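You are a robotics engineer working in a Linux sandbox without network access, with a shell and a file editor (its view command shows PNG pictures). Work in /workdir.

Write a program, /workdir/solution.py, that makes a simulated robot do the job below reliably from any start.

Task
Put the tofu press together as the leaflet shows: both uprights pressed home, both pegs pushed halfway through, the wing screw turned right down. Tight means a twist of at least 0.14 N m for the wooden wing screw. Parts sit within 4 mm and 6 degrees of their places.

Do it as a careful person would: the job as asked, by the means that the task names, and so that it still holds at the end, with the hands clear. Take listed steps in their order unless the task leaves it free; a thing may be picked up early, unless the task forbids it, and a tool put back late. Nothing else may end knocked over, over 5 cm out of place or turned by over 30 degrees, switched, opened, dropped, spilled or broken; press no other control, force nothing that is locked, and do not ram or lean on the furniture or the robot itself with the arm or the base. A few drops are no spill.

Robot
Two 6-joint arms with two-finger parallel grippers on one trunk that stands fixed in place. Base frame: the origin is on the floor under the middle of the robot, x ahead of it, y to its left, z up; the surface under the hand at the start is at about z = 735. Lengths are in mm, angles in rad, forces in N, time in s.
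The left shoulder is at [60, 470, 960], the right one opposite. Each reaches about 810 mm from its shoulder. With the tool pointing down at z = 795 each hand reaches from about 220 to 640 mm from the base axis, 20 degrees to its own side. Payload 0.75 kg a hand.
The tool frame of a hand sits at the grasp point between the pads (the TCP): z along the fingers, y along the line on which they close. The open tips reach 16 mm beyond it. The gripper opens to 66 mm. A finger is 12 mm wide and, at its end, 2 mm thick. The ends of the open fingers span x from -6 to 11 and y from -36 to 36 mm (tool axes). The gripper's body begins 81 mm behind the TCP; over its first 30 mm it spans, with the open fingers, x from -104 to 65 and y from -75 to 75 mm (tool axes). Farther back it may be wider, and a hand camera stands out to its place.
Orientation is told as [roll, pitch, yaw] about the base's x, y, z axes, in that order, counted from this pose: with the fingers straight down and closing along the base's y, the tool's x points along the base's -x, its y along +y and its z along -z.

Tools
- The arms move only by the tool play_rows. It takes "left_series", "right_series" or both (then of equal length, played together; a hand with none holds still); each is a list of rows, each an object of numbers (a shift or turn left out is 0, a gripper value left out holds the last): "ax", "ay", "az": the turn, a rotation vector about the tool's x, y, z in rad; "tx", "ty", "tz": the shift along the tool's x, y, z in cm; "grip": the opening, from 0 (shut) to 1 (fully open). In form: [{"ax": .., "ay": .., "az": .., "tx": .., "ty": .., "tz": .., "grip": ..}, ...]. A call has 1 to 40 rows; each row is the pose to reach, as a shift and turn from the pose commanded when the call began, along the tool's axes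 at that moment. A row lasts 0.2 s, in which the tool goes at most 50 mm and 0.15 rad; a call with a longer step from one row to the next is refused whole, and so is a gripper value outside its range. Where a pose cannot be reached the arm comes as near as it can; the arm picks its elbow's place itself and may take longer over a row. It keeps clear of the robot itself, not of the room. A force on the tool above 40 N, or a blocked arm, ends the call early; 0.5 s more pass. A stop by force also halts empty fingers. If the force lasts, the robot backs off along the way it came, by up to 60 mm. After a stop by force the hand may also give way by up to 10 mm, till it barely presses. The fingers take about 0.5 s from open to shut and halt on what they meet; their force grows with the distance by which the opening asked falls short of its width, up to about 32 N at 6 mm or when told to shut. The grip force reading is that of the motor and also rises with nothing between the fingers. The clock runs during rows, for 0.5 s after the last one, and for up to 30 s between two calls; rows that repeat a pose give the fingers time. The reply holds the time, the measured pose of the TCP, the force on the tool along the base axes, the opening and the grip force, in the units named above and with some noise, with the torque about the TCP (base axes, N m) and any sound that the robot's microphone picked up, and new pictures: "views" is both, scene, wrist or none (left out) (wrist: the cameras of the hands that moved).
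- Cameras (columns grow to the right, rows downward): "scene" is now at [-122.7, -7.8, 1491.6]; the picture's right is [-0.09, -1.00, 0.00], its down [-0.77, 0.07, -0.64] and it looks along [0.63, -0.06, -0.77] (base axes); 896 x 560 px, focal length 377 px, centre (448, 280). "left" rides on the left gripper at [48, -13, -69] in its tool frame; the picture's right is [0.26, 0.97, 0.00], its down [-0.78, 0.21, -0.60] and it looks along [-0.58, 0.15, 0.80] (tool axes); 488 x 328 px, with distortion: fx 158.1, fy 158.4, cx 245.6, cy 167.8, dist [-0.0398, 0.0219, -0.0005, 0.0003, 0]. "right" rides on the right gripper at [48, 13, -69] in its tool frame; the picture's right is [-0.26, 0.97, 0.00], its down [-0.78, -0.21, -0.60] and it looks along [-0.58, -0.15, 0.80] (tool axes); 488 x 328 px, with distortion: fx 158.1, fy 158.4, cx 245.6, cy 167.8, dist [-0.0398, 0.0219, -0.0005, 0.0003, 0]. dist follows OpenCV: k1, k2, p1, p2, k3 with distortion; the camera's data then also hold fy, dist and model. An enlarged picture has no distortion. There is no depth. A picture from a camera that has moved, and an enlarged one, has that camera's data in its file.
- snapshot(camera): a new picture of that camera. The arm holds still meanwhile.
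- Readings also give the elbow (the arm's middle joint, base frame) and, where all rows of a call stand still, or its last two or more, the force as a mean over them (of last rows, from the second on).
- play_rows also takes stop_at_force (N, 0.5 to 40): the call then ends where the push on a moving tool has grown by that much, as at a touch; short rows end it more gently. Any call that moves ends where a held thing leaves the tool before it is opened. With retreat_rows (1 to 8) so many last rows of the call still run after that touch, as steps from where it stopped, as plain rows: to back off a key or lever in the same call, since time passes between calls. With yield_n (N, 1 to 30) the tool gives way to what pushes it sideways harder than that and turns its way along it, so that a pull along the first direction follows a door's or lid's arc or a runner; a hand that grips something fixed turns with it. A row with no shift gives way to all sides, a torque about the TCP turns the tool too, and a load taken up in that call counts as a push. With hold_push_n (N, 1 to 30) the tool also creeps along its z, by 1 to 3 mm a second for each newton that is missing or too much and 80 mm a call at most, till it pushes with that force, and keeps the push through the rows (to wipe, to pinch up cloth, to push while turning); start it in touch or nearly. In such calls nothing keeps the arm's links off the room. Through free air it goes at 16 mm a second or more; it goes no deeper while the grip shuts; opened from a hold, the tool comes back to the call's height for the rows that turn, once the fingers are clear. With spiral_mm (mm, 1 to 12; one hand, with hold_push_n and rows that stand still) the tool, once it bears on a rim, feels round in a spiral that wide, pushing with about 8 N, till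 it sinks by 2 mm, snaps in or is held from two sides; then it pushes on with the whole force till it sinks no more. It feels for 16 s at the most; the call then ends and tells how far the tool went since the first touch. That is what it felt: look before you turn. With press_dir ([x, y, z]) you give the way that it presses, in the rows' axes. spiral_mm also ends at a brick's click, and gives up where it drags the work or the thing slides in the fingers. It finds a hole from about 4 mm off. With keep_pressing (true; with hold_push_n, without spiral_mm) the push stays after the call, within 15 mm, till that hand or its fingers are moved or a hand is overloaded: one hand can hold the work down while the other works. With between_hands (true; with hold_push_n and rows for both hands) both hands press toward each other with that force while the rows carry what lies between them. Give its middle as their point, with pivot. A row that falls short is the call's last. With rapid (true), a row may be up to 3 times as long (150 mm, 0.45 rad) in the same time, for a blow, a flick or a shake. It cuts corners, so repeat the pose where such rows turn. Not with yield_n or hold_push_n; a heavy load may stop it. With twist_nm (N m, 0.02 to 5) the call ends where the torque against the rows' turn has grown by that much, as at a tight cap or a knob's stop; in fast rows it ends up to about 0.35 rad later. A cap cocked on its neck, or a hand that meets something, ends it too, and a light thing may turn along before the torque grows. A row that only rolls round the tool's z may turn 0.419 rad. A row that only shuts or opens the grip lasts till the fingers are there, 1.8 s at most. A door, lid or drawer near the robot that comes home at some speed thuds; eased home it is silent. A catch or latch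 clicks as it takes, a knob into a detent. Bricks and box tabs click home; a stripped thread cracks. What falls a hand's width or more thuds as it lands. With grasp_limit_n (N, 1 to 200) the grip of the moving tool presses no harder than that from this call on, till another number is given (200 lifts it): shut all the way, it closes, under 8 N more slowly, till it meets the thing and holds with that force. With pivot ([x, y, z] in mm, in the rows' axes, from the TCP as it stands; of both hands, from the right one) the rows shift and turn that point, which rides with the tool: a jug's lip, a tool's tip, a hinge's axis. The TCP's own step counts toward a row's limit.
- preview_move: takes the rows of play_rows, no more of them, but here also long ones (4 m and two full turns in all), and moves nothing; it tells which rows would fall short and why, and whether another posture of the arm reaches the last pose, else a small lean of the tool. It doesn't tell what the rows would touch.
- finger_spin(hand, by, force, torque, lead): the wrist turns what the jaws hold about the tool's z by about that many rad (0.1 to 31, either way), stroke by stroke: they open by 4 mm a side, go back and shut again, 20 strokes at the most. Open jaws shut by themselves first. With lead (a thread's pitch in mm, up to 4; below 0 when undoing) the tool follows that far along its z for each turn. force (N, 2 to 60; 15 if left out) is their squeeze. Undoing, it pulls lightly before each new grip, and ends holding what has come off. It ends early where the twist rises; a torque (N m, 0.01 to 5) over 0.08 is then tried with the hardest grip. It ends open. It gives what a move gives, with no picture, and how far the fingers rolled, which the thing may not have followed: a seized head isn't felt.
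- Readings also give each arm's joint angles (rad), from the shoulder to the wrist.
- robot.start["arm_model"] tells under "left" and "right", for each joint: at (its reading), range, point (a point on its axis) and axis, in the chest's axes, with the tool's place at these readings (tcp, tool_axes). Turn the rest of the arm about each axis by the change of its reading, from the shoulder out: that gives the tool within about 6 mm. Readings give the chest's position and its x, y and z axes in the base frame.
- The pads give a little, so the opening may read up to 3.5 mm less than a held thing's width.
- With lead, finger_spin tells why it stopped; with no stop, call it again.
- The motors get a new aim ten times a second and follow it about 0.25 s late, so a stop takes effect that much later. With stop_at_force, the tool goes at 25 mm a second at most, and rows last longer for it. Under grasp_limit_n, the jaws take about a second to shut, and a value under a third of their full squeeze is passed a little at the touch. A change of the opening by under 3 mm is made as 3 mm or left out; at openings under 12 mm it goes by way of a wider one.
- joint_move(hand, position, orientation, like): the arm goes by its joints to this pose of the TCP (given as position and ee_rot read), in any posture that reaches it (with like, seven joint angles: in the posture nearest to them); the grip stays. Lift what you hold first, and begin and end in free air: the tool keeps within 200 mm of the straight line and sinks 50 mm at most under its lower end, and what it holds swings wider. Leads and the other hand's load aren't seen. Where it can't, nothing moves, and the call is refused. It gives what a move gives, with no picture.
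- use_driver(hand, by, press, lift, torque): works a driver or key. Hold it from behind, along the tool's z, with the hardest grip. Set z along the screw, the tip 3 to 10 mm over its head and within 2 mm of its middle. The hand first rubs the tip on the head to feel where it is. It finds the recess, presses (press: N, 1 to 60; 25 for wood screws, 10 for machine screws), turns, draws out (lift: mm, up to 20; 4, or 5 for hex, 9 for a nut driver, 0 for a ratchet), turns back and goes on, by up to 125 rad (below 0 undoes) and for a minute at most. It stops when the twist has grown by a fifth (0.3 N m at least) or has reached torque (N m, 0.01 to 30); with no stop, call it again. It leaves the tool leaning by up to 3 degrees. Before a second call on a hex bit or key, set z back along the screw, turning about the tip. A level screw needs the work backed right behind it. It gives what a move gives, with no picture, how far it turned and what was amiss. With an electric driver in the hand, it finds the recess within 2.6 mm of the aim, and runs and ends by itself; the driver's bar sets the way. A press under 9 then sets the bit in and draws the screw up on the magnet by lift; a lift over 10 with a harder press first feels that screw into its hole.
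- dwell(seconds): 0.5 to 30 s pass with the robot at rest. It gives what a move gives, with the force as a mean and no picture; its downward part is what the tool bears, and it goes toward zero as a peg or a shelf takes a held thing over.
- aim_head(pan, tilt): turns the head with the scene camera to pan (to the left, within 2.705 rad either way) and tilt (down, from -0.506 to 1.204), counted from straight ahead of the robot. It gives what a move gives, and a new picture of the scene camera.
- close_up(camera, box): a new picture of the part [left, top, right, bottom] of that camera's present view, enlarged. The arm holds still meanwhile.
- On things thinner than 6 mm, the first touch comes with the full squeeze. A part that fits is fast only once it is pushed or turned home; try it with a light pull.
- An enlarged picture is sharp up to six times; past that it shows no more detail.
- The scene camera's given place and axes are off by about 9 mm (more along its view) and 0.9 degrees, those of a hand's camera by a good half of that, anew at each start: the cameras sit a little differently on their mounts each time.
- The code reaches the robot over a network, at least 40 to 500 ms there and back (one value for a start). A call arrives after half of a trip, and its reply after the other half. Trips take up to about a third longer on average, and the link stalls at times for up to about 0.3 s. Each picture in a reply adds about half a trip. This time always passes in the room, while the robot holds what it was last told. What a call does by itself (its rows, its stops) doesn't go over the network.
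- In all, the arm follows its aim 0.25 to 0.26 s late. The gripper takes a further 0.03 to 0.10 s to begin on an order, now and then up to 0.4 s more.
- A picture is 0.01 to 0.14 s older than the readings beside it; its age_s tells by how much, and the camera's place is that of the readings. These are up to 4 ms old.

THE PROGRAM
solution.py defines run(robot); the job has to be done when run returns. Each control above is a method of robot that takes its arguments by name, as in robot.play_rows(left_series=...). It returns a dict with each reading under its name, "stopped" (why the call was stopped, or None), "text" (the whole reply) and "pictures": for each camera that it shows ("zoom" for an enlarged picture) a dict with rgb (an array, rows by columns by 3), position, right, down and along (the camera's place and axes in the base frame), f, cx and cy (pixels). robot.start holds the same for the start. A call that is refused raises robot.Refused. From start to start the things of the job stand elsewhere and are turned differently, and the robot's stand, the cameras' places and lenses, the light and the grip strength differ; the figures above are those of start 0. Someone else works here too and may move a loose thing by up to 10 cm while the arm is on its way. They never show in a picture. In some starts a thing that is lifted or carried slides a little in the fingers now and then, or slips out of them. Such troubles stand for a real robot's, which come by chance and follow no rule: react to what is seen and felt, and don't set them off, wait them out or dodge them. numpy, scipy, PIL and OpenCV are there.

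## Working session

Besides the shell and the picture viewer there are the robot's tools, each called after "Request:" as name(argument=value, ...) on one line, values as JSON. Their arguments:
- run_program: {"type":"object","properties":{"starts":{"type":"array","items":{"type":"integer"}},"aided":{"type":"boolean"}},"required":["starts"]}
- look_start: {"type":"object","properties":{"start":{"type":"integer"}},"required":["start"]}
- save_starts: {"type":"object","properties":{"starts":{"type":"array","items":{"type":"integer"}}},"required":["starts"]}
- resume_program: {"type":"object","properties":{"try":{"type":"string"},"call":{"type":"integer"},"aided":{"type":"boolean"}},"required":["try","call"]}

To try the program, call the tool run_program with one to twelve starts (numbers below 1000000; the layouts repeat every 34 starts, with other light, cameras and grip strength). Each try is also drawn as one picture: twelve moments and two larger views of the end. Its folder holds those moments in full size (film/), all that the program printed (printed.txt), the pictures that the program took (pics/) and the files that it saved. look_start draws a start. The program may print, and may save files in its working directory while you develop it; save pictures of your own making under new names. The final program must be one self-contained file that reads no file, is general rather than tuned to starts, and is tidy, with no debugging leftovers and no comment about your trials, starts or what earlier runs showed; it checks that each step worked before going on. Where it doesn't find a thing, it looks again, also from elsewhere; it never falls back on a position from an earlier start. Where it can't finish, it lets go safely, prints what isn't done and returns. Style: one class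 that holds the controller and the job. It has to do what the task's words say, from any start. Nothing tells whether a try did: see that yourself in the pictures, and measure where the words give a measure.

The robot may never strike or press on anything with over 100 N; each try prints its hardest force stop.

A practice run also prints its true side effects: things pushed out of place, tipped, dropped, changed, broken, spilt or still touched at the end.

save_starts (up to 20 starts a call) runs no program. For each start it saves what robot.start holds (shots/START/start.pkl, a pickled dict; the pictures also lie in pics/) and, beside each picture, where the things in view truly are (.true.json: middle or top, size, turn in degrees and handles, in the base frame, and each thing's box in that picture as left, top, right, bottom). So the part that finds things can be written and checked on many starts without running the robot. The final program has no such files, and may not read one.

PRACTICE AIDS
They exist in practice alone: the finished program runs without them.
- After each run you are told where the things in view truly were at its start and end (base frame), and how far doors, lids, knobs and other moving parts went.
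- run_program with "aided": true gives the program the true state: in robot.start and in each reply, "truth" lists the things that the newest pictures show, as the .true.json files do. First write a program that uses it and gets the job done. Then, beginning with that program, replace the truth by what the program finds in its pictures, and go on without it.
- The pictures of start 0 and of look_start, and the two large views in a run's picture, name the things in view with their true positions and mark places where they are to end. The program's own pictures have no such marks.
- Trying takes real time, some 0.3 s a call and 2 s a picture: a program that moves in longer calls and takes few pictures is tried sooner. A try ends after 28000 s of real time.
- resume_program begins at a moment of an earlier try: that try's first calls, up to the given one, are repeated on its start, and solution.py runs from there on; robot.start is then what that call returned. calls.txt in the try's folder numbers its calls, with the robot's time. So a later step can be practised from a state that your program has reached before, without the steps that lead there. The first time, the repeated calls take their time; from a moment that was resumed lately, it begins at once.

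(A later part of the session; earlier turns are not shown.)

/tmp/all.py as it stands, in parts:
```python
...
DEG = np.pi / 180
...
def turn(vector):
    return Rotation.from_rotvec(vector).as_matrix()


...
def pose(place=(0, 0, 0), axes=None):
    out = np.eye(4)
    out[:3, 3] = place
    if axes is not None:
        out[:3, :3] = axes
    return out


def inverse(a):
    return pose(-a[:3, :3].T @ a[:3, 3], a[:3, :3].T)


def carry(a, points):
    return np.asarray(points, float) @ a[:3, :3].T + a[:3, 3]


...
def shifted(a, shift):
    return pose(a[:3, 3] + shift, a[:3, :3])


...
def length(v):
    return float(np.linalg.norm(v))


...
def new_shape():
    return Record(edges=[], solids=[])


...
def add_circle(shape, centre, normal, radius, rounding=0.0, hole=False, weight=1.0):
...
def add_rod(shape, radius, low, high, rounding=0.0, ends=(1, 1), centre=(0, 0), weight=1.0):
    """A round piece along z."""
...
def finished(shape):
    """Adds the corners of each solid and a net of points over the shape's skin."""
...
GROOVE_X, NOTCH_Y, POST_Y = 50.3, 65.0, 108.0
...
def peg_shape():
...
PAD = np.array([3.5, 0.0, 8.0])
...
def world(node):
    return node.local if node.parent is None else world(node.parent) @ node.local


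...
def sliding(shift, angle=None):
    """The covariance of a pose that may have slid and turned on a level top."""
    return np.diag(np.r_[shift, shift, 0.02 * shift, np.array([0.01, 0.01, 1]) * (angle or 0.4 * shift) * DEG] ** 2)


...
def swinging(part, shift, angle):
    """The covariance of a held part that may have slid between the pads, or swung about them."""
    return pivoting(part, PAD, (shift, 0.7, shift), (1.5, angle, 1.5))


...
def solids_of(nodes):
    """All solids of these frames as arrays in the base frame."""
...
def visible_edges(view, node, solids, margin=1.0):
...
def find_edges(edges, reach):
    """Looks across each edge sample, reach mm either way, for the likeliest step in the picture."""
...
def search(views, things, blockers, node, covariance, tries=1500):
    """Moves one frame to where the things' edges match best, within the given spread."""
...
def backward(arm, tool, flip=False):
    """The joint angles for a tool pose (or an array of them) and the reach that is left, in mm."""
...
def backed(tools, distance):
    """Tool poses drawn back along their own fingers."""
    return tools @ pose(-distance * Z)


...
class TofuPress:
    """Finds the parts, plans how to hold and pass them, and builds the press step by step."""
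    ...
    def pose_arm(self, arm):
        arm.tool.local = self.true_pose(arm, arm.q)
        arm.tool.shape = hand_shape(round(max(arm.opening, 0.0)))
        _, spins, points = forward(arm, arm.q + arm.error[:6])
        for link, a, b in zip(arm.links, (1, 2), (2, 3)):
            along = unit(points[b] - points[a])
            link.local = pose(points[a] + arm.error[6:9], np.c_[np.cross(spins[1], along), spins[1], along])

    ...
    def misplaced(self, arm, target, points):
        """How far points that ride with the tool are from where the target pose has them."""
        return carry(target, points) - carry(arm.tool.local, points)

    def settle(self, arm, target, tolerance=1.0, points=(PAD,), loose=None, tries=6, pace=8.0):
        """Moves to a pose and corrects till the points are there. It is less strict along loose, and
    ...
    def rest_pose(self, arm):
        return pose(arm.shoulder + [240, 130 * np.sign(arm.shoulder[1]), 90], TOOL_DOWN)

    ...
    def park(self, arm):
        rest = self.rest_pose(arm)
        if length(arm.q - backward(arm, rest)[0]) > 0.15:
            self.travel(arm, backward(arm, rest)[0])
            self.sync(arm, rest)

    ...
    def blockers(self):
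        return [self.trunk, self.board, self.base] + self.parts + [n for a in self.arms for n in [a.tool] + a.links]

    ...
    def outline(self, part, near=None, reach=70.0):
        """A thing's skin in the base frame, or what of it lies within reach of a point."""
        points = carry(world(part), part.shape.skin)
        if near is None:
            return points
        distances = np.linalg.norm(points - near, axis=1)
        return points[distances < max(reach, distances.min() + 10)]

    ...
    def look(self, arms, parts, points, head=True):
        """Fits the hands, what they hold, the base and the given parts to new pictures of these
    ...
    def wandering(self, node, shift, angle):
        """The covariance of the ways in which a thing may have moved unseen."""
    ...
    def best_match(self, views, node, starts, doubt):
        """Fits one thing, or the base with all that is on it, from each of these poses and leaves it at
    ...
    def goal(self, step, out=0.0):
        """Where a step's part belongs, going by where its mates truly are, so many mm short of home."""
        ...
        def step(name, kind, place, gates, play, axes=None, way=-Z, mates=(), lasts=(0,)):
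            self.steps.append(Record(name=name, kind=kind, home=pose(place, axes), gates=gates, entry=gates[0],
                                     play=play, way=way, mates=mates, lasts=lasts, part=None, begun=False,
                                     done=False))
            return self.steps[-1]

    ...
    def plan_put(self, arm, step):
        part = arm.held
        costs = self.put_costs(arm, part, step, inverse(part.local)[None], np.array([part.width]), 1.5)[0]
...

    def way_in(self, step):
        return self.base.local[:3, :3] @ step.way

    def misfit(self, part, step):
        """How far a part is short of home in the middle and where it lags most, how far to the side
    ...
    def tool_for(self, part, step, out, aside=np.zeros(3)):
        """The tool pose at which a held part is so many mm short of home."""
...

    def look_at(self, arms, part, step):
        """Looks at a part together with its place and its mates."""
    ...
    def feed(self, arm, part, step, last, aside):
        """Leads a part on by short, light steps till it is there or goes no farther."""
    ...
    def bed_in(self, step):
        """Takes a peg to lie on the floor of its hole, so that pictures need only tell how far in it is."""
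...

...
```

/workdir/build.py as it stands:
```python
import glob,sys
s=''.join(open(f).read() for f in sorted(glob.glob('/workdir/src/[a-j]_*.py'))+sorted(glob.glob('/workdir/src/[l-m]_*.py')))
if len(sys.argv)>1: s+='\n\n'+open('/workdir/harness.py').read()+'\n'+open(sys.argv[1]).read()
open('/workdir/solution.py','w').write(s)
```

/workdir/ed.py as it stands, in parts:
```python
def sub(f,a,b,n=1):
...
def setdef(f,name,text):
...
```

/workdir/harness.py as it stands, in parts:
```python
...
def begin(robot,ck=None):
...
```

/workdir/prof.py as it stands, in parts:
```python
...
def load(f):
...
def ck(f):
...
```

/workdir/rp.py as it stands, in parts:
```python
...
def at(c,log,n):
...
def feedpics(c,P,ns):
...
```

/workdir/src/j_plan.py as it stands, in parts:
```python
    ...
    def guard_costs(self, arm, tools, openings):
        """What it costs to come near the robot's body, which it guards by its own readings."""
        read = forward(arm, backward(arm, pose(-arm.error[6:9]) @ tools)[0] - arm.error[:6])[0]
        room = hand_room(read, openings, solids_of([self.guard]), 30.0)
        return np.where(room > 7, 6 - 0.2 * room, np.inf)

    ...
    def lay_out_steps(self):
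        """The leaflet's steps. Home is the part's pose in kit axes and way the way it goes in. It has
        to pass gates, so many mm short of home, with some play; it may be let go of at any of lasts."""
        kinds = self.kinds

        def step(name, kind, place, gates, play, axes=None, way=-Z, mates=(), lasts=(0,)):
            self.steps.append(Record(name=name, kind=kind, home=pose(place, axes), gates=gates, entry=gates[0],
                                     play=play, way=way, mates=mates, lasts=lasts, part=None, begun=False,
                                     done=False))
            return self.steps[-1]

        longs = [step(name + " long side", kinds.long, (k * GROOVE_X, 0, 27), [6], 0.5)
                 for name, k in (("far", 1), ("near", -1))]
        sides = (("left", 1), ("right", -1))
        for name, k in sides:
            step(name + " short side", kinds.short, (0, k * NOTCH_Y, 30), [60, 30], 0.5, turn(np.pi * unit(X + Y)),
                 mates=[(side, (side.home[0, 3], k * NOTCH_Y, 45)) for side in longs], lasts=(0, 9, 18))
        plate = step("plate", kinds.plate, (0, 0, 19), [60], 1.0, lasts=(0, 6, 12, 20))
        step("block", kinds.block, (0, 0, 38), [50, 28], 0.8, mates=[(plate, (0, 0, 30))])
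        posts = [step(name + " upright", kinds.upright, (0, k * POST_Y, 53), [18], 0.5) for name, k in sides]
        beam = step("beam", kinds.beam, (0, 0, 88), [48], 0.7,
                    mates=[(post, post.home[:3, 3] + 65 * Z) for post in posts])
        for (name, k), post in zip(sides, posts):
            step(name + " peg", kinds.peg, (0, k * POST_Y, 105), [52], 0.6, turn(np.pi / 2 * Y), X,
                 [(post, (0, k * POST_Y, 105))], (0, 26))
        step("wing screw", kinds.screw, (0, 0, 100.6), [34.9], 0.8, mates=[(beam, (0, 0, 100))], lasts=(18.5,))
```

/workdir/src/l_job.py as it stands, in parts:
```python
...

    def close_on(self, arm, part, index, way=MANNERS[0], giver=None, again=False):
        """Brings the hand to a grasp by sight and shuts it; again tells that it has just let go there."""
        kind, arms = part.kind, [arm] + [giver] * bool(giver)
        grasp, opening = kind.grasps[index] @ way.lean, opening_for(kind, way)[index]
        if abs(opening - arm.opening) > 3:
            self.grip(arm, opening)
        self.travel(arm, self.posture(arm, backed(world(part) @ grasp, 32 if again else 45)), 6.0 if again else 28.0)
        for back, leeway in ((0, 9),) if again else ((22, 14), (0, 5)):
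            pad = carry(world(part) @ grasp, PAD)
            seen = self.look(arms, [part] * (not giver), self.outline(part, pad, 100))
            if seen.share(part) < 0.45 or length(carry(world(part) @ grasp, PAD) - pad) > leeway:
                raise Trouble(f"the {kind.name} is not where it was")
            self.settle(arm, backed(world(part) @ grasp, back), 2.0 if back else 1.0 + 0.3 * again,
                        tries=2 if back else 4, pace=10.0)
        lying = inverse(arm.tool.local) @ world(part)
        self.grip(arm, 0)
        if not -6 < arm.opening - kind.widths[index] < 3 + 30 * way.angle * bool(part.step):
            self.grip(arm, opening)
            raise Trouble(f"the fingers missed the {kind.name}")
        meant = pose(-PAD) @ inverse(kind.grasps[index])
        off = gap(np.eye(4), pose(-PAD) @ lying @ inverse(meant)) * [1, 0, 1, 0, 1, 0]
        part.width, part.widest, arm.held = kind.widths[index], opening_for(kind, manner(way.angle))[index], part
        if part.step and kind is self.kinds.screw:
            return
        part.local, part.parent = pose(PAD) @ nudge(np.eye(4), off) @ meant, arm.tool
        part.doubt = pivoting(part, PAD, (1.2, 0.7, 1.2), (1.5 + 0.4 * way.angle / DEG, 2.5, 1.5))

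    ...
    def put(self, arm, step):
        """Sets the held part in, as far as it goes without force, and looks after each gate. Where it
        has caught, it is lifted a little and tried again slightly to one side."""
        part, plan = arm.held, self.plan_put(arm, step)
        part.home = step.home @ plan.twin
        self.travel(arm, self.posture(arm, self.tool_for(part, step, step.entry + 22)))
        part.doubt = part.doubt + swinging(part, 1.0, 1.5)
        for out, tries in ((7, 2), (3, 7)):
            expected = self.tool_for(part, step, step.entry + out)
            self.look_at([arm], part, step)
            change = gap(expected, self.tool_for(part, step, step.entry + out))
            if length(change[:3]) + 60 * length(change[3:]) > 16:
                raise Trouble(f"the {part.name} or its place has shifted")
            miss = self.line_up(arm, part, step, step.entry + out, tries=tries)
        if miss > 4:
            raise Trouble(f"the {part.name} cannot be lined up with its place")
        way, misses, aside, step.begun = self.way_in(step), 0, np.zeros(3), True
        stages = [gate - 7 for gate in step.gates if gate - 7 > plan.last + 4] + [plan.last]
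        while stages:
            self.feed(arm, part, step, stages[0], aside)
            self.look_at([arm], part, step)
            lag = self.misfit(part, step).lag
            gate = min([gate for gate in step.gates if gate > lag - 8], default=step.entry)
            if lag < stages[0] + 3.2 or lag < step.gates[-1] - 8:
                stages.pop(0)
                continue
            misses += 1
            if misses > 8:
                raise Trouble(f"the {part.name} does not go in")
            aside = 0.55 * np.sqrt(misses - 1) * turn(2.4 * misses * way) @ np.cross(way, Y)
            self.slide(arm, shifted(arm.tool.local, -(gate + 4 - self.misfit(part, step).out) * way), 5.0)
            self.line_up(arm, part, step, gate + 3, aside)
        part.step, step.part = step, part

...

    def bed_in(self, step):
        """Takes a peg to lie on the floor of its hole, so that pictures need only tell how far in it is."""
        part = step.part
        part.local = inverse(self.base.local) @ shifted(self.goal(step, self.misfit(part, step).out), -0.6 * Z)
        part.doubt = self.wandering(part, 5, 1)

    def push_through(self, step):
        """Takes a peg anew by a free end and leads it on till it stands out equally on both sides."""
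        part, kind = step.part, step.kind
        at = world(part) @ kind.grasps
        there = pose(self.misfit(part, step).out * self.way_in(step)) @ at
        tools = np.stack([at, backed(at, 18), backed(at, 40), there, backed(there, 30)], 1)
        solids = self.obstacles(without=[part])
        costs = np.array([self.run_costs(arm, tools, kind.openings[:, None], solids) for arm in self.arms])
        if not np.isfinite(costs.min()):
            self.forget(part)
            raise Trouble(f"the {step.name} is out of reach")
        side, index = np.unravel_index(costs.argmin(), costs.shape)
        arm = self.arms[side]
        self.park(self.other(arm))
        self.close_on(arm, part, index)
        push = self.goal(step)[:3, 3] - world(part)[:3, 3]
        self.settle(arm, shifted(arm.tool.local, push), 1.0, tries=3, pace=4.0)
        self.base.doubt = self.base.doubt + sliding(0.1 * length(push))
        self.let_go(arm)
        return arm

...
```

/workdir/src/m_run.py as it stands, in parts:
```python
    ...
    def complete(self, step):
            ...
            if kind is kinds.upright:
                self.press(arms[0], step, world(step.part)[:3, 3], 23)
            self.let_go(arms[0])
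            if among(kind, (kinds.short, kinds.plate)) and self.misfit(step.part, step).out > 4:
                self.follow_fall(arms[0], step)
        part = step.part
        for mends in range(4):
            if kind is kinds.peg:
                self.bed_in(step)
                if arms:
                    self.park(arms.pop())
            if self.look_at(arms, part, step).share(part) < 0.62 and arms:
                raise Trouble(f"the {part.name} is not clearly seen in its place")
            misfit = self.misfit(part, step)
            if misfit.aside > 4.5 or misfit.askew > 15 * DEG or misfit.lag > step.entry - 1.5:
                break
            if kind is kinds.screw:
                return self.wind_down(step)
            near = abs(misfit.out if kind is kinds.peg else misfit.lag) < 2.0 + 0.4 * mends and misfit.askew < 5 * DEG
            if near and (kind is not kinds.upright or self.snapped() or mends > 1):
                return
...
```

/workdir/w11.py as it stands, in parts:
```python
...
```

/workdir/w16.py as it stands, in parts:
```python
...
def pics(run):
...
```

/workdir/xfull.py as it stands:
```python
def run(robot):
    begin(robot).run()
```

View /workdir/m.png

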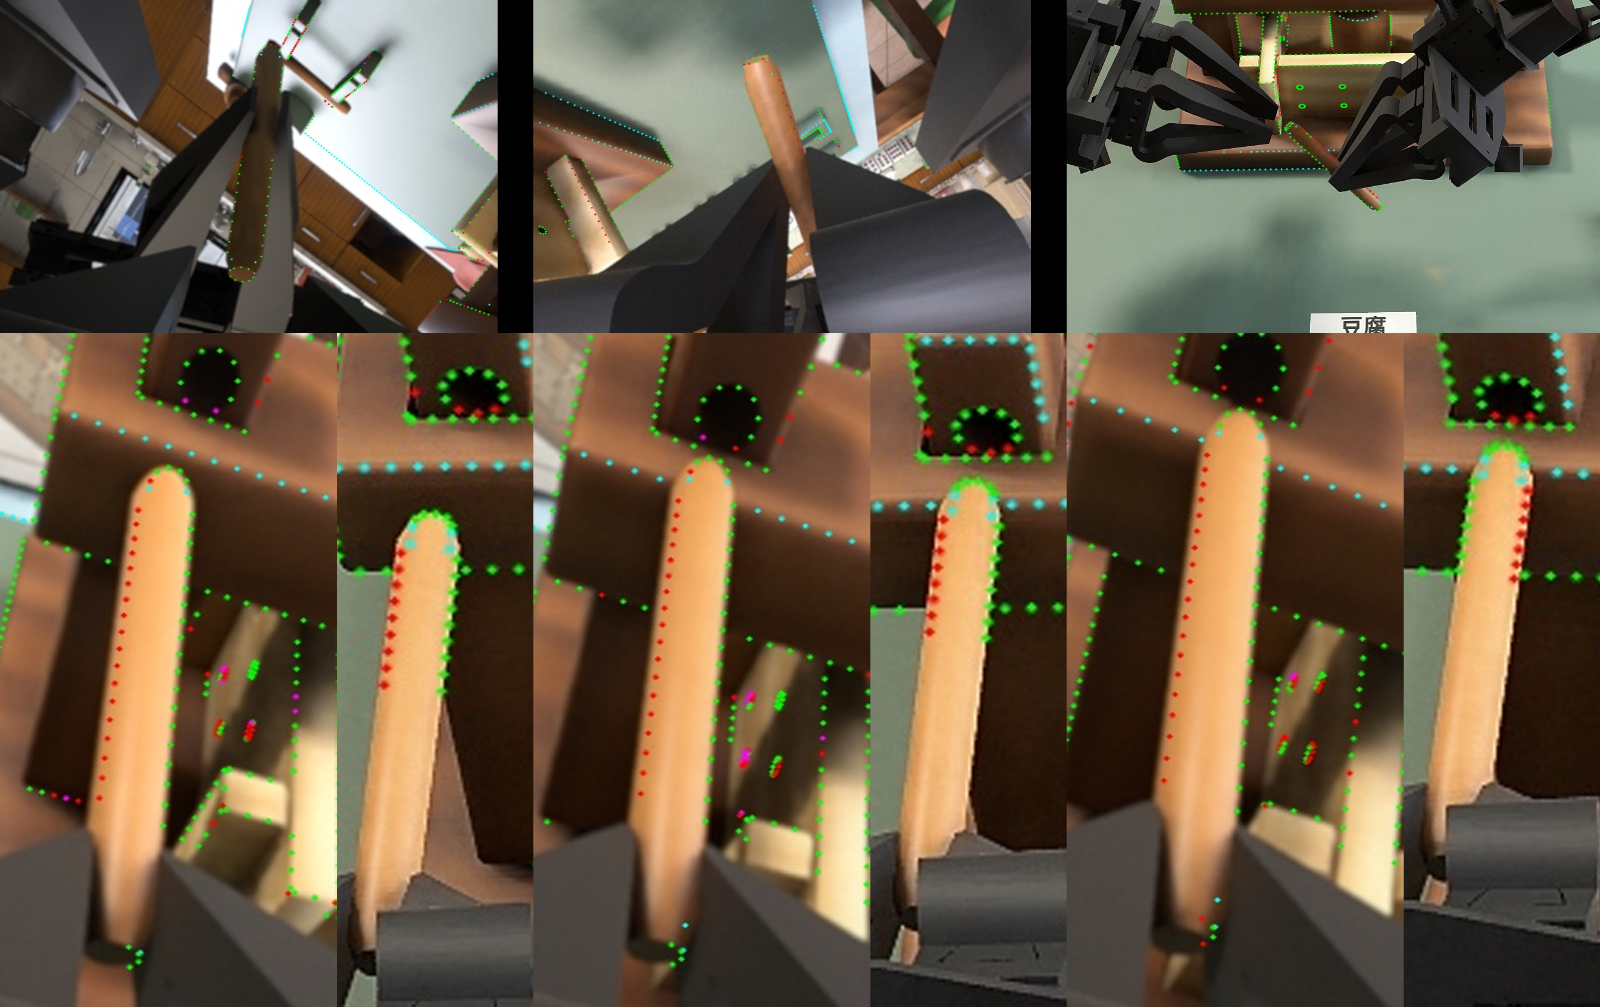

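```bash
cd /workdir; grep -n "def peg_shape" -A14 src/c_parts.py; grep -n "def upright_shape" -A22 src/c_parts.py; python3 - <<'EOF'
import json,glob
for f in glob.glob('/workdir/shots/*/pics/*scene*.true.json')[:1]:
    d=json.load(open(f))
    d=d if isinstance(d,list) else d.get('things',d)
    for t in d:
        if 'peg' in str(t) or 'upright' in str(t): print(t)
EOF
sed -n '/^def visible_edges/,/^def fit/p' src/d_vision.py
```

```text
106:def peg_shape():
107-    s = new_shape()
108-    add_rod(s, 4, -35, 35, ends=(0, 0))
109-    add_rod(s, 2.8, -40, 40, ends=(0, 0), weight=0)
110-    for k in (-1, 1):
111-        add_circle(s, (0, 0, 40 * k), k * Z, 2.8, weight=2)
112-    return finished(s)
113-
114-
115-def screw_shape():
116-    s = new_shape()
117-    add_box(s, (-7.5, -27, 16.75), (7.5, 27, 35.5), 3.75)
118-    add_rod(s, 8, 9.25, 16.75, ends=(0, 0), weight=0.5)
119-    add_rod(s, 14, -0.75, 9.25, 1.0)
120-    add_rod(s, 9.1, -21, -0.75, ends=(0, 0), weight=0.3)
86:def upright_shape():
87-    s = new_shape()
88-    add_box(s, (-16, -13, -53), (16, 13, 23), 2.0)
89-    add_box(s, (-12, -9, -71), (12, 9, -53), 1.75, ends=(1, 0))
90-    add_box(s, (-12, -9, 23), (12, 9, 71), 2.0, ends=(0, 1))
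91-    for k in (-1, 1):
92-        add_circle(s, (12 * k, 0, 52), k * X, 4.5, hole=True, weight=1.5)
93-    return finished(s)
94-
95-
96-def beam_shape():
97-    s = new_shape()
98-    add_box(s, (-22, -130, -12), (22, 130, 12), 2.25)
99-    for k in (-1, 1):
100-        add_circle(s, (0, 0, 12 * k), k * Z, 9.5, hole=True)
101-        for y in (-POST_Y, POST_Y):
102-            add_slot(s, (0, y, 12 * k), (12.6, 9.7), k)
103-    return finished(s)
104-
105-
106-def peg_shape():
107-    s = new_shape()
108-    add_rod(s, 4, -35, 35, ends=(0, 0))
{'name': 'locking peg', 'centre': [385.0, -280.0, 761.0], 'size': [8.0, 8.0, 80.0], 'yaw': -90.0, 'tilt': 90, 'foot_top_z': [757.0, 765.0], 'box': [559, 260, 570, 292]}
{'name': 'locking peg', 'centre': [385.0, -335.0, 761.0], 'size': [8.0, 8.0, 80.0], 'yaw': -90.0, 'tilt': 90, 'foot_top_z': [757.0, 765.0], 'box': [584, 260, 596, 291]}
{'name': 'press upright', 'centre': [294.0, 339.0, 751.0], 'size': [26.0, 32.0, 142.0], 'yaw': 180.0, 'tilt': 78, 'foot_top_z': [723.0, 778.0], 'box': [252, 292, 276, 363]}
{'name': 'press upright', 'centre': [340.0, 231.0, 760.0], 'size': [26.0, 32.0, 142.0], 'yaw': 118.0, 'tilt': 90, 'foot_top_z': [747.0, 773.0], 'box': [311, 272, 331, 336]}
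def visible_edges(view, node, solids, margin=1.0):
    place, eye = world(node), world(view.eye)[:3, 3]
    o = outline_of(node.shape, carry(inverse(place), eye))
    points = carry(place, o.points)
    pixels, depth = project(view, points)
    keep = (depth > 15) & (pixels > 4).all(1) & (pixels < view.size - 5).all(1)
    keep[keep] = ~hidden(points[keep], eye, solids, np.where(solids.owner == id(node), -0.9, margin))
    along = unit(project(view, points[keep] + 0.5 * o.tangent[keep] @ place[:3, :3].T)[0] - pixels[keep])
    normal = np.c_[along[:, 1], -along[:, 0]]
    outward = project(view, points[keep] + 0.5 * o.outward[keep] @ place[:3, :3].T)[0] - pixels[keep]
    normal *= np.where((normal * outward).sum(1) < 0, -1, 1)[:, None]
    return Record(view=view, node=node, local=o.points[keep], pixels=pixels[keep], normal=normal,
                  weight=o.weight[keep], scale=view.f / depth[keep], rim=o.rim[keep],
                  index=o.index[keep])


def sample(image, pixels):
    pixels = np.asarray(pixels, np.float32)
    flat = pixels.reshape(-1, 2)
    count = len(flat)
    flat = np.vstack([flat, np.zeros((-count % 512, 2), np.float32)]).reshape(-1, 512, 2)
    if not count:
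        return np.zeros(pixels.shape[:-1] + image.shape[2:], np.float32)
    out = cv2.remap(image, flat, None, cv2.INTER_LINEAR, borderMode=cv2.BORDER_REPLICATE)
    return out.reshape((-1,) + image.shape[2:])[:count].reshape(pixels.shape[:-1] + image.shape[2:])


def find_edges(edges, reach):
    """Looks across each edge sample, reach mm either way, for the likeliest step in the picture."""
    window = np.clip(reach * edges.scale, 2.0, 40)
    steps = np.arange(-int(window.max()) - 5, int(window.max()) + 6)
    line = edges.pixels[:, None] + steps[None, :, None] * edges.normal[:, None]
    along = (edges.normal[:, ::-1] * [1, -1])[:, None] * np.clip(0.7 * edges.scale, 0.8, 2)[:, None, None]
    profile = sum(sample(edges.view.smooth, line + k * along) for k in (-1, 0, 1)) / 3
    tones = np.log(profile + 25) @ CONTRASTS.T
    slope = np.linalg.norm(tones[:, 2:] - tones[:, :-2], axis=2)[:, 2:-2] / 2
    before, here, after = slope[:, :-2], slope[:, 1:-1], slope[:, 2:]
    steps = steps[4:-4]
    peak = (here >= before) & (here > after) & (here > 0.018) & (np.abs(steps) <= window[:, None] + 0.5)
    merit = peak * here / (here + 0.06) * np.exp(-(steps / window[:, None]) ** 2)
    best = merit.argmax(1)
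    i = np.arange(len(best))
    near = profile[i[:, None], best[:, None] + 4 + np.arange(-3, 4)]
    change = np.diff(near, axis=1) @ CONTRASTS.T
    change = np.maximum((change * change[:, 2:4].sum(1, keepdims=True)).sum(2), 0) ** 2 + 1e-9
    edges.offset = steps[best] + change @ np.arange(-2.5, 3) / change.sum(1)
    edges.strength = np.where(merit[i, best] > 0, here[i, best] / (here[i, best] + 0.04), 0.0)
    edges.target = edges.pixels + edges.offset[:, None] * edges.normal


def edge_rows(edges, free):
    """How far each sample lies from its match, and how that changes with each free frame."""
    eye = world(edges.view.eye)
    points = carry(world(edges.node), edges.local)
    pixels, depth = project(edges.view, points)
    miss = ((edges.target - pixels) * edges.normal).sum(1)
    lean = ((pixels - edges.view.centre) * edges.normal).sum(1)
    slope = (np.c_[edges.view.f * edges.normal, -lean] / depth[:, None]) @ eye[:3, :3].T
    rows = np.zeros((len(miss), 6 * len(free)))
    for k, node in enumerate(free):
        sign = among(node, lineage(edges.node)) - among(node, lineage(edges.view.eye))
        if sign:
            outer = np.eye(3) if node.parent is None else world(node.parent)[:3, :3]
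            lever = np.cross(points - world(node)[:3, 3], slope)
            rows[:, 6 * k:6 * k + 6] = sign * np.c_[slope @ outer, lever @ outer]
    return miss, rows


def fit(views, things, blockers, beliefs, reaches=(4, 2.5, 1.5, 1.0)):
```

```bash
cd /workdir; python3 build.py xfull.py; cat > w29.py <<'EOF'
exec(open('/workdir/w11.py').read().split("\nif __name__")[0])
import re,sys
np.set_printoptions(precision=2,suppress=True,linewidth=200)
def cases():
  for run in ('036_start189','036_start209','036_start184','032_start178','032_start182','032_start190','030_start106','030_start109','030_start135'):
    txt=open(f'runs/{run}/printed.txt').read()
    for name in ('left peg','right peg'):
        m=re.search(f'## {name}.*?== ck (\\d+) fetched(.*?)feed.*?== ck (\\d+)',txt,re.S)
        if m: yield run,name,int(m[1]),[int(x) for x in re.findall(r'look (\d+)',m[2])],int(m[3])
for run,name,n0,looks,n1 in cases():
    P=pics(run);log=ck(f'{run}/ck_{n1}.pkl').log;out=[]
    for R in (4.0,4.25):
        c=ck(f'{run}/ck_{n0}.pkl');arm=[a for a in c.arms if a.held][0];part=arm.held;step=[s for s in c.steps if s.name==name][0]
        s=new_shape();add_rod(s,R,-35,35,ends=(0,0));add_rod(s,2.8,-40,40,ends=(0,0),weight=0)
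        for k in (-1,1): add_circle(s,(0,0,40*k),k*Z,2.8,weight=2)
        part.shape=finished(s)
        part.home=step.home@c.plan_put(arm,step).twin;part.doubt=part.doubt+swinging(part,1.0,1.5)
        for n in looks[:2]:
            at(c,log,n);feedpics(c,P,[n-1,n]);r=TofuPress.look(c,[arm],[part,step.mates[0][0].part],c.outline(part))
        w=[]
        for v in r.views:
            g=visible_edges(v,part,solids_of(c.blockers()));find_edges(g,1.5);ok=(np.abs(g.local[:,2])<34)&(g.strength>.3)
            w.append((g.offset[ok]/g.scale[ok]).mean() if ok.sum()>4 else np.nan)
        tip=carry(world(part),(0,0,40*np.sign(world(part)[0,2])));goal=c.goal(step)[:3,3]
        sd=np.sqrt(np.diag(part.doubt))
        out.append(f'R{R} share {r.share(part):.2f} wider {np.array(w)} tip {tip-goal}')
    print(run,name,*out,sep=' | ')
EOF
export OMP_NUM_THREADS=1 OPENBLAS_NUM_THREADS=1; python3 w29.py 2>&1 | grep -vE "^[0-9]+ [0-9]+$"
```

```text
036_start189 | left peg | R4.0 share 0.74 wider [0.52 0.45] tip [-21.77   0.84  -2.68] | R4.25 share 0.92 wider [0.29 0.18] tip [-21.74   1.13  -2.73]
036_start189 | right peg | R4.0 share 0.86 wider [0.1  0.46] tip [-17.27   6.12  -0.8 ] | R4.25 share 0.94 wider [-0.16  0.21] tip [-17.2    6.27  -0.77]
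036_start209 | left peg | R4.0 share 0.84 wider [0.29 0.47] tip [-18.3    1.14   1.46] | R4.25 share 0.94 wider [0.04 0.22] tip [-18.24   1.18   1.28]
036_start209 | right peg | R4.0 share 0.88 wider [-0.01  0.39] tip [-18.78  -0.36   0.56] | R4.25 share 0.93 wider [0.19 0.13] tip [-18.89  -0.14   0.76]
036_start184 | left peg | R4.0 share 0.89 wider [0.17 0.44] tip [-18.22   0.77   0.64] | R4.25 share 0.95 wider [0.2 0.2] tip [-18.14   0.76   0.71]
036_start184 | right peg | R4.0 share 0.91 wider [-0.14  0.3 ] tip [-19.09  -0.02  -0.25] | R4.25 share 0.97 wider [0.12 0.08] tip [-18.94   0.54  -1.34]
032_start178 | left peg | R4.0 share 0.85 wider [0.4  0.51] tip [-20.05  -1.18   0.26] | R4.25 share 0.97 wider [0.15 0.25] tip [-20.16  -0.99   0.38]
032_start178 | right peg | R4.0 share 0.90 wider [0.22 0.3 ] tip [-20.11   0.4    0.57] | R4.25 share 0.96 wider [0.09 0.16] tip [-20.04   0.85  -0.22]
032_start182 | left peg | R4.0 share 0.81 wider [0.04 0.41] tip [-18.01   0.77   1.5 ] | R4.25 share 0.94 wider [0.24 0.17] tip [-17.72   0.83   1.16]
032_start182 | right peg | R4.0 share 0.91 wider [-0.07  0.25] tip [-19.18   0.08   0.54] | R4.25 share 0.91 wider [0.09 0.12] tip [-19.38  -0.07   1.47]
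032_start190 | left peg | R4.0 share 0.85 wider [0.24 0.5 ] tip [-19.38  -1.36   0.21] | R4.25 share 0.95 wider [0.02 0.25] tip [-19.24  -1.78   0.17]
032_start190 | right peg | R4.0 share 0.91 wider [0.05 0.28] tip [-17.75  -0.55   1.84] | R4.25 share 0.94 wider [0.18 0.05] tip [-17.68  -1.34   1.59]
030_start106 | left peg | R4.0 share 0.90 wider [0.35  nan] tip [-20.88   2.23  -0.34] | R4.25 share 0.99 wider [0.09  nan] tip [-20.85   2.18  -0.39]
030_start106 | right peg | R4.0 share 0.89 wider [0.23 0.4 ] tip [-18.74  -1.09   0.43] | R4.25 share 0.94 wider [0.1  0.09] tip [-18.85  -0.8    0.01]
030_start109 | left peg | R4.0 share 0.82 wider [0.36 0.39] tip [-20.12  -1.26  -0.97] | R4.25 share 0.94 wider [0.28 0.15] tip [-20.03  -1.46  -1.34]
030_start109 | right peg | R4.0 share 0.89 wider [0.52 0.25] tip [-18.63  -0.37  -0.73] | R4.25 share 0.94 wider [0.26 0.  ] tip [-18.48  -0.59  -0.69]
030_start135 | left peg | R4.0 share 0.80 wider [0.53 0.48] tip [-20.88   0.67  -1.45] | R4.25 share 0.92 wider [0.26 0.22] tip [-21.09   0.7   -1.24]
030_start135 | right peg | R4.0 share 0.90 wider [0.25 0.43] tip [-20.62   0.84   0.1 ] | R4.25 share 0.97 wider [0.11 0.18] tip [-20.58   1.12   0.15]
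```

```bash
cd /workdir; cat > e1.py <<'EOF'
from ed import *
sub('c','''    add_rod(s, 4, -35, 35, ends=(0, 0))
''','''    add_rod(s, 4.3, -35, 35, ends=(0, 0))
''')
sub('j','''        return np.where(room > 7, 6 - 0.2 * room, np.inf)''','''        return np.where(room > 7, (6 - 0.2 * room) * (1 + len(self.failures)), np.inf)''')
sub('j','''        """What it costs to come near the robot's body, which it guards by its own readings."""''',
'''        """What it costs to come near the robot's body, which it guards by its own readings. That
        counts for more with each grasp that has failed."""''')
sub('j','''        to pass gates, so many mm short of home, with some play; it may be let go of at any of lasts."""''',
'''        to pass gates, so many mm short of home, with some play; it may be let go of at any of lasts.
        Before the first gate it is kept clear of its way by so much, to get over an edge."""''')
sub('j','''mates=(), lasts=(0,)):''','''mates=(), lasts=(0,), clear=0 * Z):''')
sub('j','''play=play, way=way, mates=mates, lasts=lasts, part=None, begun=False,
                                     done=False))''','''play=play, way=way, mates=mates, lasts=lasts, clear=clear, part=None,
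                                     begun=False, done=False))''')
sub('j','''(0, k * POST_Y, 105), [52], 0.6, turn(np.pi / 2 * Y), X,
                 [(post, (0, k * POST_Y, 105))], (0, 26))''','''(0, k * POST_Y, 104.5), [52, 29], 0.6, turn(np.pi / 2 * Y), X,
                 [(post, (0, k * POST_Y, 105))], (0, 26), 4.5 * Z)''')
sub('l','''            self.settle(arm, backed(world(part) @ grasp, back), 2.0 if back else 1.0 + 0.3 * again,
                        tries=2 if back else 4, pace=10.0)
''','''            self.reach(arm, backed(world(part) @ grasp, back), 2.0 if back else 1.0 + 0.3 * again, 2 if back else 4)
''')
sub('l','''    def close_on(self''','''    def reach(self, arm, tool, tolerance, tries):
        """Settles at a pose. It will do if the robot, to guard its body, halts the hand just short of it."""
        try:
            self.settle(arm, tool, tolerance, tries=tries, pace=10.0)
        except Trouble as trouble:
            miss = self.misplaced(arm, tool, [PAD])[0] @ tool[:3, :3]
            if "body" not in str(trouble) or length(miss / [6, 4, 8]) > 1:
                raise

    def close_on(self''')
sub('l','''self.tool_for(part, step, step.entry + 22)))
        part.doubt = part.doubt + swinging(part, 1.0, 1.5)
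        for out, tries in ((7, 2), (3, 7)):''','''self.tool_for(part, step, step.entry + 22, step.clear)))
        part.doubt = part.doubt + swinging(part, 1.0, 1.5)
        for out, aside, tries in ((7, step.clear, 2), (3, np.zeros(3), 7)):''')
sub('l','''step.entry + out, tries=tries)''','''step.entry + out, aside, tries)''')
sub('l','''        way, misses, aside, step.begun = self.way_in(step), 0, np.zeros(3), True
''','''        way, misses, stood, step.begun = self.way_in(step), 0, self.base.local[:3, 3].copy(), True
''')
sub('l','''            if misses > 8:''','''            if misses > 8 or length(self.base.local[:3, 3] - stood) > 8:''')
sub('l','''        """Takes a peg to lie on the floor of its hole, so that pictures need only tell how far in it is."""''',
'''        """Takes a peg to lie in its hole, so that pictures need only tell how far in it is."""''')
sub('l','''shifted(self.goal(step, self.misfit(part, step).out), -0.6 * Z)''','''self.goal(step, self.misfit(part, step).out)''')
sub('l','''        push = self.goal(step)[:3, 3] - world(part)[:3, 3]
        self.settle(arm, shifted(arm.tool.local, push), 1.0, tries=3, pace=4.0)
        self.base.doubt = self.base.doubt + sliding(0.1 * length(push))
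''','''        self.base.doubt = self.base.doubt + sliding(0.1 * abs(self.misfit(part, step).out))
        self.settle(arm, self.goal(step) @ inverse(part.local), 1.0, tries=3, pace=4.0)
''')
EOF
PYTHONPATH=. python3 e1.py; python3 build.py xfull.py; grep -n "## left peg" -A200 runs/036_start189/printed.txt | sed -n '150,185p' | cut -c1-200
```

```text
352-  stroke 852 6 halted False out -0.3 head -104 base -15.3 Tz 0.67 gap 13.3
353-  look 856 all 0.83 base 0.96 0.2/0.1 | tool 0.9/0.1 | wing screw 0.2/0.6 0.73 | beam 0.2/0.1 0.87
354- DONE wing screw: out -0.4 lag -0.4 aside 0.2 askew 0.1
355-== ck 856  t=1529.5 real=2006
356:## left peg
357-  look 860 all 0.82 base 0.99 0.1/0.0 | peg 6.9/2.0 0.44 | upright 0.1/0.0 0.97
358- PUSH left peg: out 5.4 lag 5.5 aside 0.6 askew 2.0
359-  look 864 all 0.75 base 0.91 0.0/0.0 | tool 1.3/0.1 | peg 0.1/0.2 0.45
360-left peg: the peg is not where it was
361-== ck 864 trouble t=1551.0 real=2023
362-  best_match 868 base 0.80
363-  best_match 869 peg 0.82
364-  look 870 all 0.84 base 0.98 0.1/0.0 | peg 0.8/3.9 0.81 | upright 0.1/0.0 0.96
365- PUSH left peg: out 24.0 lag 24.4 aside 0.9 askew 3.9
366-  look 873 all 0.82 base 0.83 0.0/0.0 | tool 0.8/0.2 | peg 0.1/0.1 0.67
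367-  look 877 all 0.82 base 0.00 0.0/0.0 | tool 0.2/0.1 | peg 0.1/0.1 0.69
368-  grasp 880 left w8.0 gap 7.4 F33.3 tilt 81
369- held left peg: out 0.1 lag 0.4 aside 0.6 askew 3.6
370-  look 886 all 0.85 base 0.99 0.1/0.0 | peg 2.3/3.3 0.88 | upright 0.1/0.0 0.95
371- DONE left peg: out -2.2 lag -1.9 aside 0.6 askew 3.3
372-== ck 886  t=1599.6 real=2066
373-## right peg
374-  look 887 all 0.83 base 0.79 0.1/0.0 | peg 0.2/0.2 0.89 | upright 0.1/0.1 0.86
375- DONE right peg: out 0.4 lag 0.4 aside 0.5 askew 0.2
376-== ck 887  t=1599.6 real=2069
377-  look 888 all 0.90 base 0.93 0.1/0.0 | long side 0.0/0.0 0.00 | long side 0.1/0.2 0.95 | short side 1.0/0.1 0.91 | short side 0.2/0.5 0.89 | plate 0.1/0.0 0.66 | block 0.2/0.2 0.86 | upright 0.1/
378-The tofu press is put together.
379- END far long side: out -0.3 lag -0.3 aside 0.9 askew 0.4
380- END near long side: out -0.4 lag -0.1 aside 0.5 askew 0.2
381- END left short side: out -0.8 lag -0.4 aside 0.5 askew 0.6
382- END right short side: out -0.2 lag -0.1 aside 0.4 askew 0.5
383- END plate: out -0.3 lag 0.6 aside 1.3 askew 0.8
384- END block: out 0.4 lag 0.7 aside 1.6 askew 0.8
385- END left upright: out -0.3 lag -0.3 aside 0.5 askew 0.5
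386- END right upright: out 0.6 lag 0.6 aside 0.5 askew 0.5
387- END beam: out 0.1 lag 0.4 aside 0.6 askew 0.3
```

```bash
cd /workdir; cat > e1.py <<'EOF'
from ed import *
setdef('l','bed_in','''    def bed_in(self, step):
        """Takes a peg to lie in its hole, and finds in a picture how far in it is."""
        part, outs = step.part, (self.misfit(step.part, step).out, 26, 13, 0, -13)
        starts, doubt = [inverse(self.base.local) @ self.goal(step, out) for out in outs], self.wandering(part, 5, 1)
        part.local, part.doubt = starts[0], doubt
        seen = self.look([], [part], np.vstack([carry(self.goal(step, out), part.shape.skin) for out in outs]))
        if seen.share(part) < 0.85:
            self.best_match(seen.views, part, [part.local] + starts, doubt)
''')
sub('m','''                self.bed_in(step)
                if arms:
                    self.park(arms.pop())
            if self.look_at(arms, part, step).share(part) < 0.62 and arms:''','''                if arms:
                    self.park(arms.pop())
                self.bed_in(step)
            if self.look_at(arms, part, step).share(part) < 0.62 and (arms or kind is kinds.peg):''')
EOF
PYTHONPATH=. python3 e1.py; python3 build.py xfull.py; cat > w30.py <<'EOF'
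exec(open('/workdir/w11.py').read().split("\nif __name__")[0])
import re,sys
np.set_printoptions(precision=2,suppress=True,linewidth=200)
L=[('036_start189','left peg',541,541),('036_start189','left peg',856,860),('036_start189','left peg',886,886)]
for run in ('036_start209','036_start184','032_start178','032_start182','032_start190','030_start106','030_start109','030_start135'):
    txt=open(f'runs/{run}/printed.txt').read()
    for m in re.finditer(r'DONE (left peg|right peg).*\n== ck (\d+)',txt): L.append((run,m[1],int(m[2]),int(m[2])))
for run,name,n0,n in L:
    P=pics(run);c=ck(f'{run}/ck_{n0}.pkl');step=[s for s in c.steps if s.name==name][0];part=step.part;part.shape=peg_shape()
    for a in c.arms: a.q=backward(a,c.rest_pose(a))[0];c.pose_arm(a)
    o=c.misfit(part,step).out
    feedpics(c,P,[n,n]);c.look=lambda *a,**k:TofuPress.look(c,*a,**k);c.best_match=lambda *a:TofuPress.best_match(c,*a)
    c.bed_in(step);r=c.look_at([],part,step);m=c.misfit(part,step)
    print(run,name,n,f'{o:.1f} -> out {m.out:.1f} aside {m.aside:.1f} askew {m.askew/DEG:.1f} share {r.share(part):.2f} seen {r.seen(part):.0f}')
EOF
export OMP_NUM_THREADS=1 OPENBLAS_NUM_THREADS=1; python3 w30.py 2>&1 | grep -vE "^[0-9]+ [0-9]+$"; grep -n "def ck" -A12 prof.py
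```

```text
036_start189 left peg 541 -1.5 -> out 26.9 aside 1.1 askew 3.4 share 0.88 seen 52
036_start189 left peg 860 -1.5 -> out 24.4 aside 1.0 askew 3.9 share 0.89 seen 50
036_start189 left peg 886 -2.2 -> out -1.8 aside 0.1 askew 3.6 share 0.97 seen 48
036_start209 left peg 494 -1.0 -> out -0.5 aside 0.5 askew 0.3 share 0.96 seen 45
036_start209 right peg 546 -0.5 -> out 0.2 aside 0.5 askew 0.5 share 0.97 seen 46
036_start209 left peg 816 0.9 -> out 1.5 aside 0.3 askew 1.0 share 0.97 seen 46
036_start209 right peg 817 -0.4 -> out 0.1 aside 0.2 askew 0.2 share 0.97 seen 46
036_start184 left peg 568 -0.1 -> out 0.5 aside 0.1 askew 1.0 share 0.98 seen 44
036_start184 right peg 625 -2.2 -> out -1.8 aside 0.5 askew 0.1 share 0.97 seen 45
036_start184 left peg 865 -0.4 -> out 0.2 aside 0.3 askew 1.2 share 0.98 seen 42
036_start184 right peg 885 0.8 -> out 1.3 aside 0.3 askew 1.8 share 0.98 seen 46
032_start178 left peg 587 0.2 -> out 0.7 aside 0.0 askew 0.2 share 0.97 seen 45
032_start178 right peg 655 -1.1 -> out -0.7 aside 0.1 askew 1.4 share 0.96 seen 45
032_start178 left peg 927 -0.3 -> out 0.3 aside 0.6 askew 0.7 share 0.97 seen 43
032_start178 right peg 944 0.4 -> out 1.0 aside 0.5 askew 1.9 share 0.96 seen 47
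032_start182 left peg 557 0.2 -> out 0.7 aside 0.5 askew 0.4 share 0.98 seen 46
032_start182 right peg 633 -0.7 -> out -0.1 aside 0.2 askew 2.6 share 0.98 seen 44
032_start182 left peg 1111 -0.1 -> out 0.5 aside 0.1 askew 1.0 share 0.97 seen 46
032_start182 right peg 1130 0.3 -> out 0.9 aside 0.0 askew 0.7 share 0.98 seen 44
032_start190 left peg 612 0.2 -> out 0.8 aside 0.7 askew 0.3 share 0.97 seen 44
032_start190 right peg 737 -0.2 -> out 0.5 aside 0.5 askew 1.2 share 0.97 seen 48
032_start190 left peg 972 0.3 -> out 0.9 aside 0.6 askew 0.3 share 0.97 seen 44
032_start190 right peg 973 -0.8 -> out -0.2 aside 0.3 askew 1.7 share 0.97 seen 47
030_start106 left peg 530 -0.5 -> out 0.1 aside 0.7 askew 0.1 share 0.98 seen 46
030_start106 right peg 584 1.2 -> out 2.2 aside 0.4 askew 0.3 share 0.98 seen 48
030_start109 left peg 556 -0.2 -> out 0.4 aside 0.7 askew 0.6 share 0.98 seen 44
030_start109 right peg 617 -1.9 -> out -1.0 aside 0.4 askew 1.5 share 0.98 seen 45
030_start109 left peg 995 0.1 -> out 0.8 aside 0.1 askew 0.8 share 0.98 seen 44
030_start109 right peg 1016 -0.8 -> out -0.1 aside 0.2 askew 2.8 share 0.99 seen 46
030_start135 left peg 510 0.2 -> out 0.9 aside 0.6 askew 0.4 share 0.98 seen 44
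030_start135 right peg 563 -1.9 -> out -1.3 aside 0.5 askew 0.4 share 0.98 seen 45
030_start135 left peg 810 0.7 -> out 1.2 aside 0.2 askew 0.3 share 0.97 seen 46
030_start135 right peg 828 0.0 -> out 0.6 aside 0.4 askew 0.2 share 0.98 seen 46
5:def ck(f):
6-    n,d=pickle.load(open('/workdir/runs/'+f,'rb'));c=TofuPress.__new__(TofuPress);vars(c).update(d);c.guard=frame(pose(),shape=guard_shape());return c
7-if __name__=='__main__':
8-    c=ck('024_start18/ck_906.pkl');fs=sorted(glob.glob('runs/024_start18/pics/*zoom.png'));print([f[-12:-9] for f in fs])
9-    import cProfile,pstats
10-    q=[load(f[:-4]) for f in fs[8:10]];arm=c.arms[1];st=c.steps[11]
11-    arm.tool.local=camera_pose(q[0])@inverse(arm.eye.local);arm.q=backward(arm,arm.tool.local)[0];c.pose_arm(arm);arm.held=None
12-    c.picture=lambda eye,*a,**k:new_view(q[eye is c.head],eye)
13-    p=cProfile.Profile();p.enable();r=c.look([arm],[st.part],None);p.disable();print(r.share(c.base),r.share(st.part),sum(len(g.pixels) for g in r.groups),len(r.groups))
14-    pstats.Stats(p).sort_stats('cumtime').print_stats(22)
```

```bash
cd /workdir; cat > x8.py <<'EOF'
def run(robot):
    c=begin(robot,'036_start189/ck_478.pkl');c.until='right peg';c.run()
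EOF
python3 build.py x8.py
```

```text
(no output)
```

Request:
resume_program(try="036_start189", call=478)

```text
start 189: the program ran to its end; ended at 956 s after 106 calls; force stops 0; side effects: none; picture: runs/038_start189/film.png
truly, at the start (base frame, mm): long mould side middle [575.0, 320.0, 780.0], turned -90.0 degrees; short mould side middle [460.0, 320.0, 777.0], turned -90.0 degrees; locking peg middle [335.0, -180.0, 761.0], turned -90.0 degrees; long mould side middle [520.0, 320.0, 780.0], turned -90.0 degrees; short mould side middle [405.0, 320.0, 777.0], turned -90.0 degrees; locking peg middle [335.0, -235.0, 761.0], turned -90.0 degrees; pressing plate middle [455.0, -225.0, 766.0], turned -90.0 degrees; pressure block middle [361.0, -284.0, 775.0], turned -127.0 degrees; press beam middle [569.0, -350.0, 759.0], turned 100.0 degrees; press upright middle [257.0, 413.0, 756.0], turned 180.0 degrees; press upright middle [285.0, 325.0, 760.0], turned -171.0 degrees; wooden wing screw middle [286.0, -427.0, 762.0], turned -19.0 degrees; tofu press board middle [440.0, 20.0, 753.0], turned -90.0 degrees; tofu press base middle [490.0, 20.0, 759.0], turned -90.0 degrees; tofu press leaflet middle [739.0, 17.0, 868.0], turned -88.0 degrees; four-dot tile middle [350.0, 710.0, 740.0], turned -1.0 degrees
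truly, at the end (base frame, mm): long mould side middle [440.0, 19.0, 798.0], turned -90.0 degrees; short mould side middle [490.0, -46.0, 801.0], turned 1.0 degrees; locking peg middle [491.0, 128.0, 876.0], turned 90.0 degrees; long mould side middle [541.0, 21.0, 798.0], turned -90.0 degrees; short mould side middle [490.0, 85.0, 801.0], turned -180.0 degrees; locking peg middle [491.0, -88.0, 876.0], turned 116.0 degrees; pressing plate middle [492.0, 22.0, 790.0], turned -90.0 degrees; pressure block middle [492.0, 22.0, 809.0], turned 132.0 degrees; press beam middle [491.0, 21.0, 859.0], turned 90.0 degrees; press upright middle [491.0, -88.0, 824.0], turned 90.0 degrees; press upright middle [491.0, 128.0, 824.0], turned 90.0 degrees; wooden wing screw middle [286.0, -427.0, 762.0], turned -19.0 degrees; five-dot tile middle [289.0, 710.0, 740.0], turned 0.0 degrees; one-bamboo tile middle [320.0, 710.0, 740.0], turned 0.0 degrees; six-dot tile middle [259.0, 710.0, 740.0], turned -1.0 degrees; four-dot tile middle [350.0, 710.0, 740.0], turned -1.0 degrees
peg: out -0.6 lag -0.6 aside 0.3 askew 0.2
== ck 516  t=831.7 real=75
## right peg
  plan peg right cost 9.4 way 0.0 direct False w8.0 pad [0. 0. 9.] tilt 0 (3.4s)
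  look 519 all 0.88 base 0.95 0.1/0.0 | tool 0.5/0.1 | peg 0.3/0.2 0.97
  look 522 all 0.87 base 0.95 0.0/0.0 | tool 0.2/0.0 | peg 0.1/0.0 0.98
  settle 525 x3 True tol 1.0 miss 0.7
  grasp 526 right w8.0 gap 7.4 F33.1 tilt 0
  look 529 all 0.83 base 0.98 0.1/0.0 | tool 0.2/0.0 | peg 0.4/0.4 0.96
  meet cost 9.3 w8.0 pad [  0.   0. -34.] at [318.  -18.7 874.5] (2.6s)
  look 534 all 0.86 base 0.95 0.1/0.0 | tool 0.6/0.1 | tool 0.6/0.7 | peg 0.3/0.4 0.97
  look 539 all 0.86 base 0.96 0.1/0.0 | tool 0.5/0.0 | tool 0.1/0.1 | peg 0.0/0.1 0.96
  grasp 542 left w8.0 gap 7.4 F33.3 tilt 55
== ck 546 fetched t=894.9 real=139
  look 550 all 0.90 base 0.98 0.1/0.0 | tool 1.3/0.2 | upright 0.2/0.1 0.88 | peg 0.4/0.6 0.90
  settle 552 x2 False tol 0.6 miss 3.6
  look 554 all 0.92 base 0.99 0.1/0.0 | tool 0.4/0.1 | upright 0.1/0.1 0.90 | peg 0.3/0.2 0.95
  settle 558 x4 True tol 0.6 miss 0.8
  feed 561 55.5/0.6 51.7/0.7 50.1/1.6 45.4/1.1 F [-2.2  3.  -3.5]
  look 563 all 0.91 base 0.99 0.3/0.0 | tool 0.5/0.1 | upright 0.1/0.2 0.89 | peg 0.2/0.7 0.91
  feed 570 45.5/1.5 36.0/1.1 31.0/1.0 29.1/1.1 27.7/1.3 24.5/0.6 22.6/0.7 21.3/0.7 F [-2.5  5.   3.7]
  look 572 all 0.92 base 1.00 0.2/0.0 | tool 0.3/0.1 | upright 0.1/0.1 0.90 | peg 0.5/0.6 0.97
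  feed 575 21.5/0.7 10.6/0.9 3.9/0.8 -0.0/0.8 F [-6.5 10.1  4.3]
  look 577 all 0.95 base 1.00 0.0/0.0 | tool 0.3/0.0 | upright 0.1/0.1 0.91 | peg 0.4/0.4 0.96
 held right peg: out -0.3 lag -0.3 aside 0.7 askew 0.3
  look 583 all 0.91 base 1.00 0.0/0.0 | peg 0.3/0.7 0.96
  look 584 all 0.92 base 1.00 0.0/0.0 | peg 0.1/0.1 0.97 | upright 0.1/0.1 0.93
 DONE right peg: out -0.5 lag -0.5 aside 0.2 askew 0.7
== ck 584  t=954.9 real=212
 END far long side: out -0.3 lag -0.3 aside 0.9 askew 0.4
 END near long side: out -0.4 lag -0.3 aside 0.7 askew 0.3
 END left short side: out 0.1 lag 0.5 aside 0.7 askew 0.7
 END right short side: out -0.1 lag 0.3 aside 0.2 askew 1.0
 END plate: out -0.3 lag 0.5 aside 1.3 askew 0.8
 END block: out 0.4 lag 0.7 aside 1.5 askew 0.7
 END left upright: out 0.1 lag 0.1 aside 0.1 askew 0.2
 END right upright: out 0.0 lag 0.1 aside 0.4 askew 1.1
 END beam: out 0.1 lag 0.3 aside 0.9 askew 0.4
 END left peg: out -0.6 lag -0.6 aside 0.3 askew 0.2
 END right peg: out -0.5 lag -0.5 aside 0.2 askew 0.7
base [485.9  39.  771. ] 0.7 t=954.9 calls 584 real=212
```

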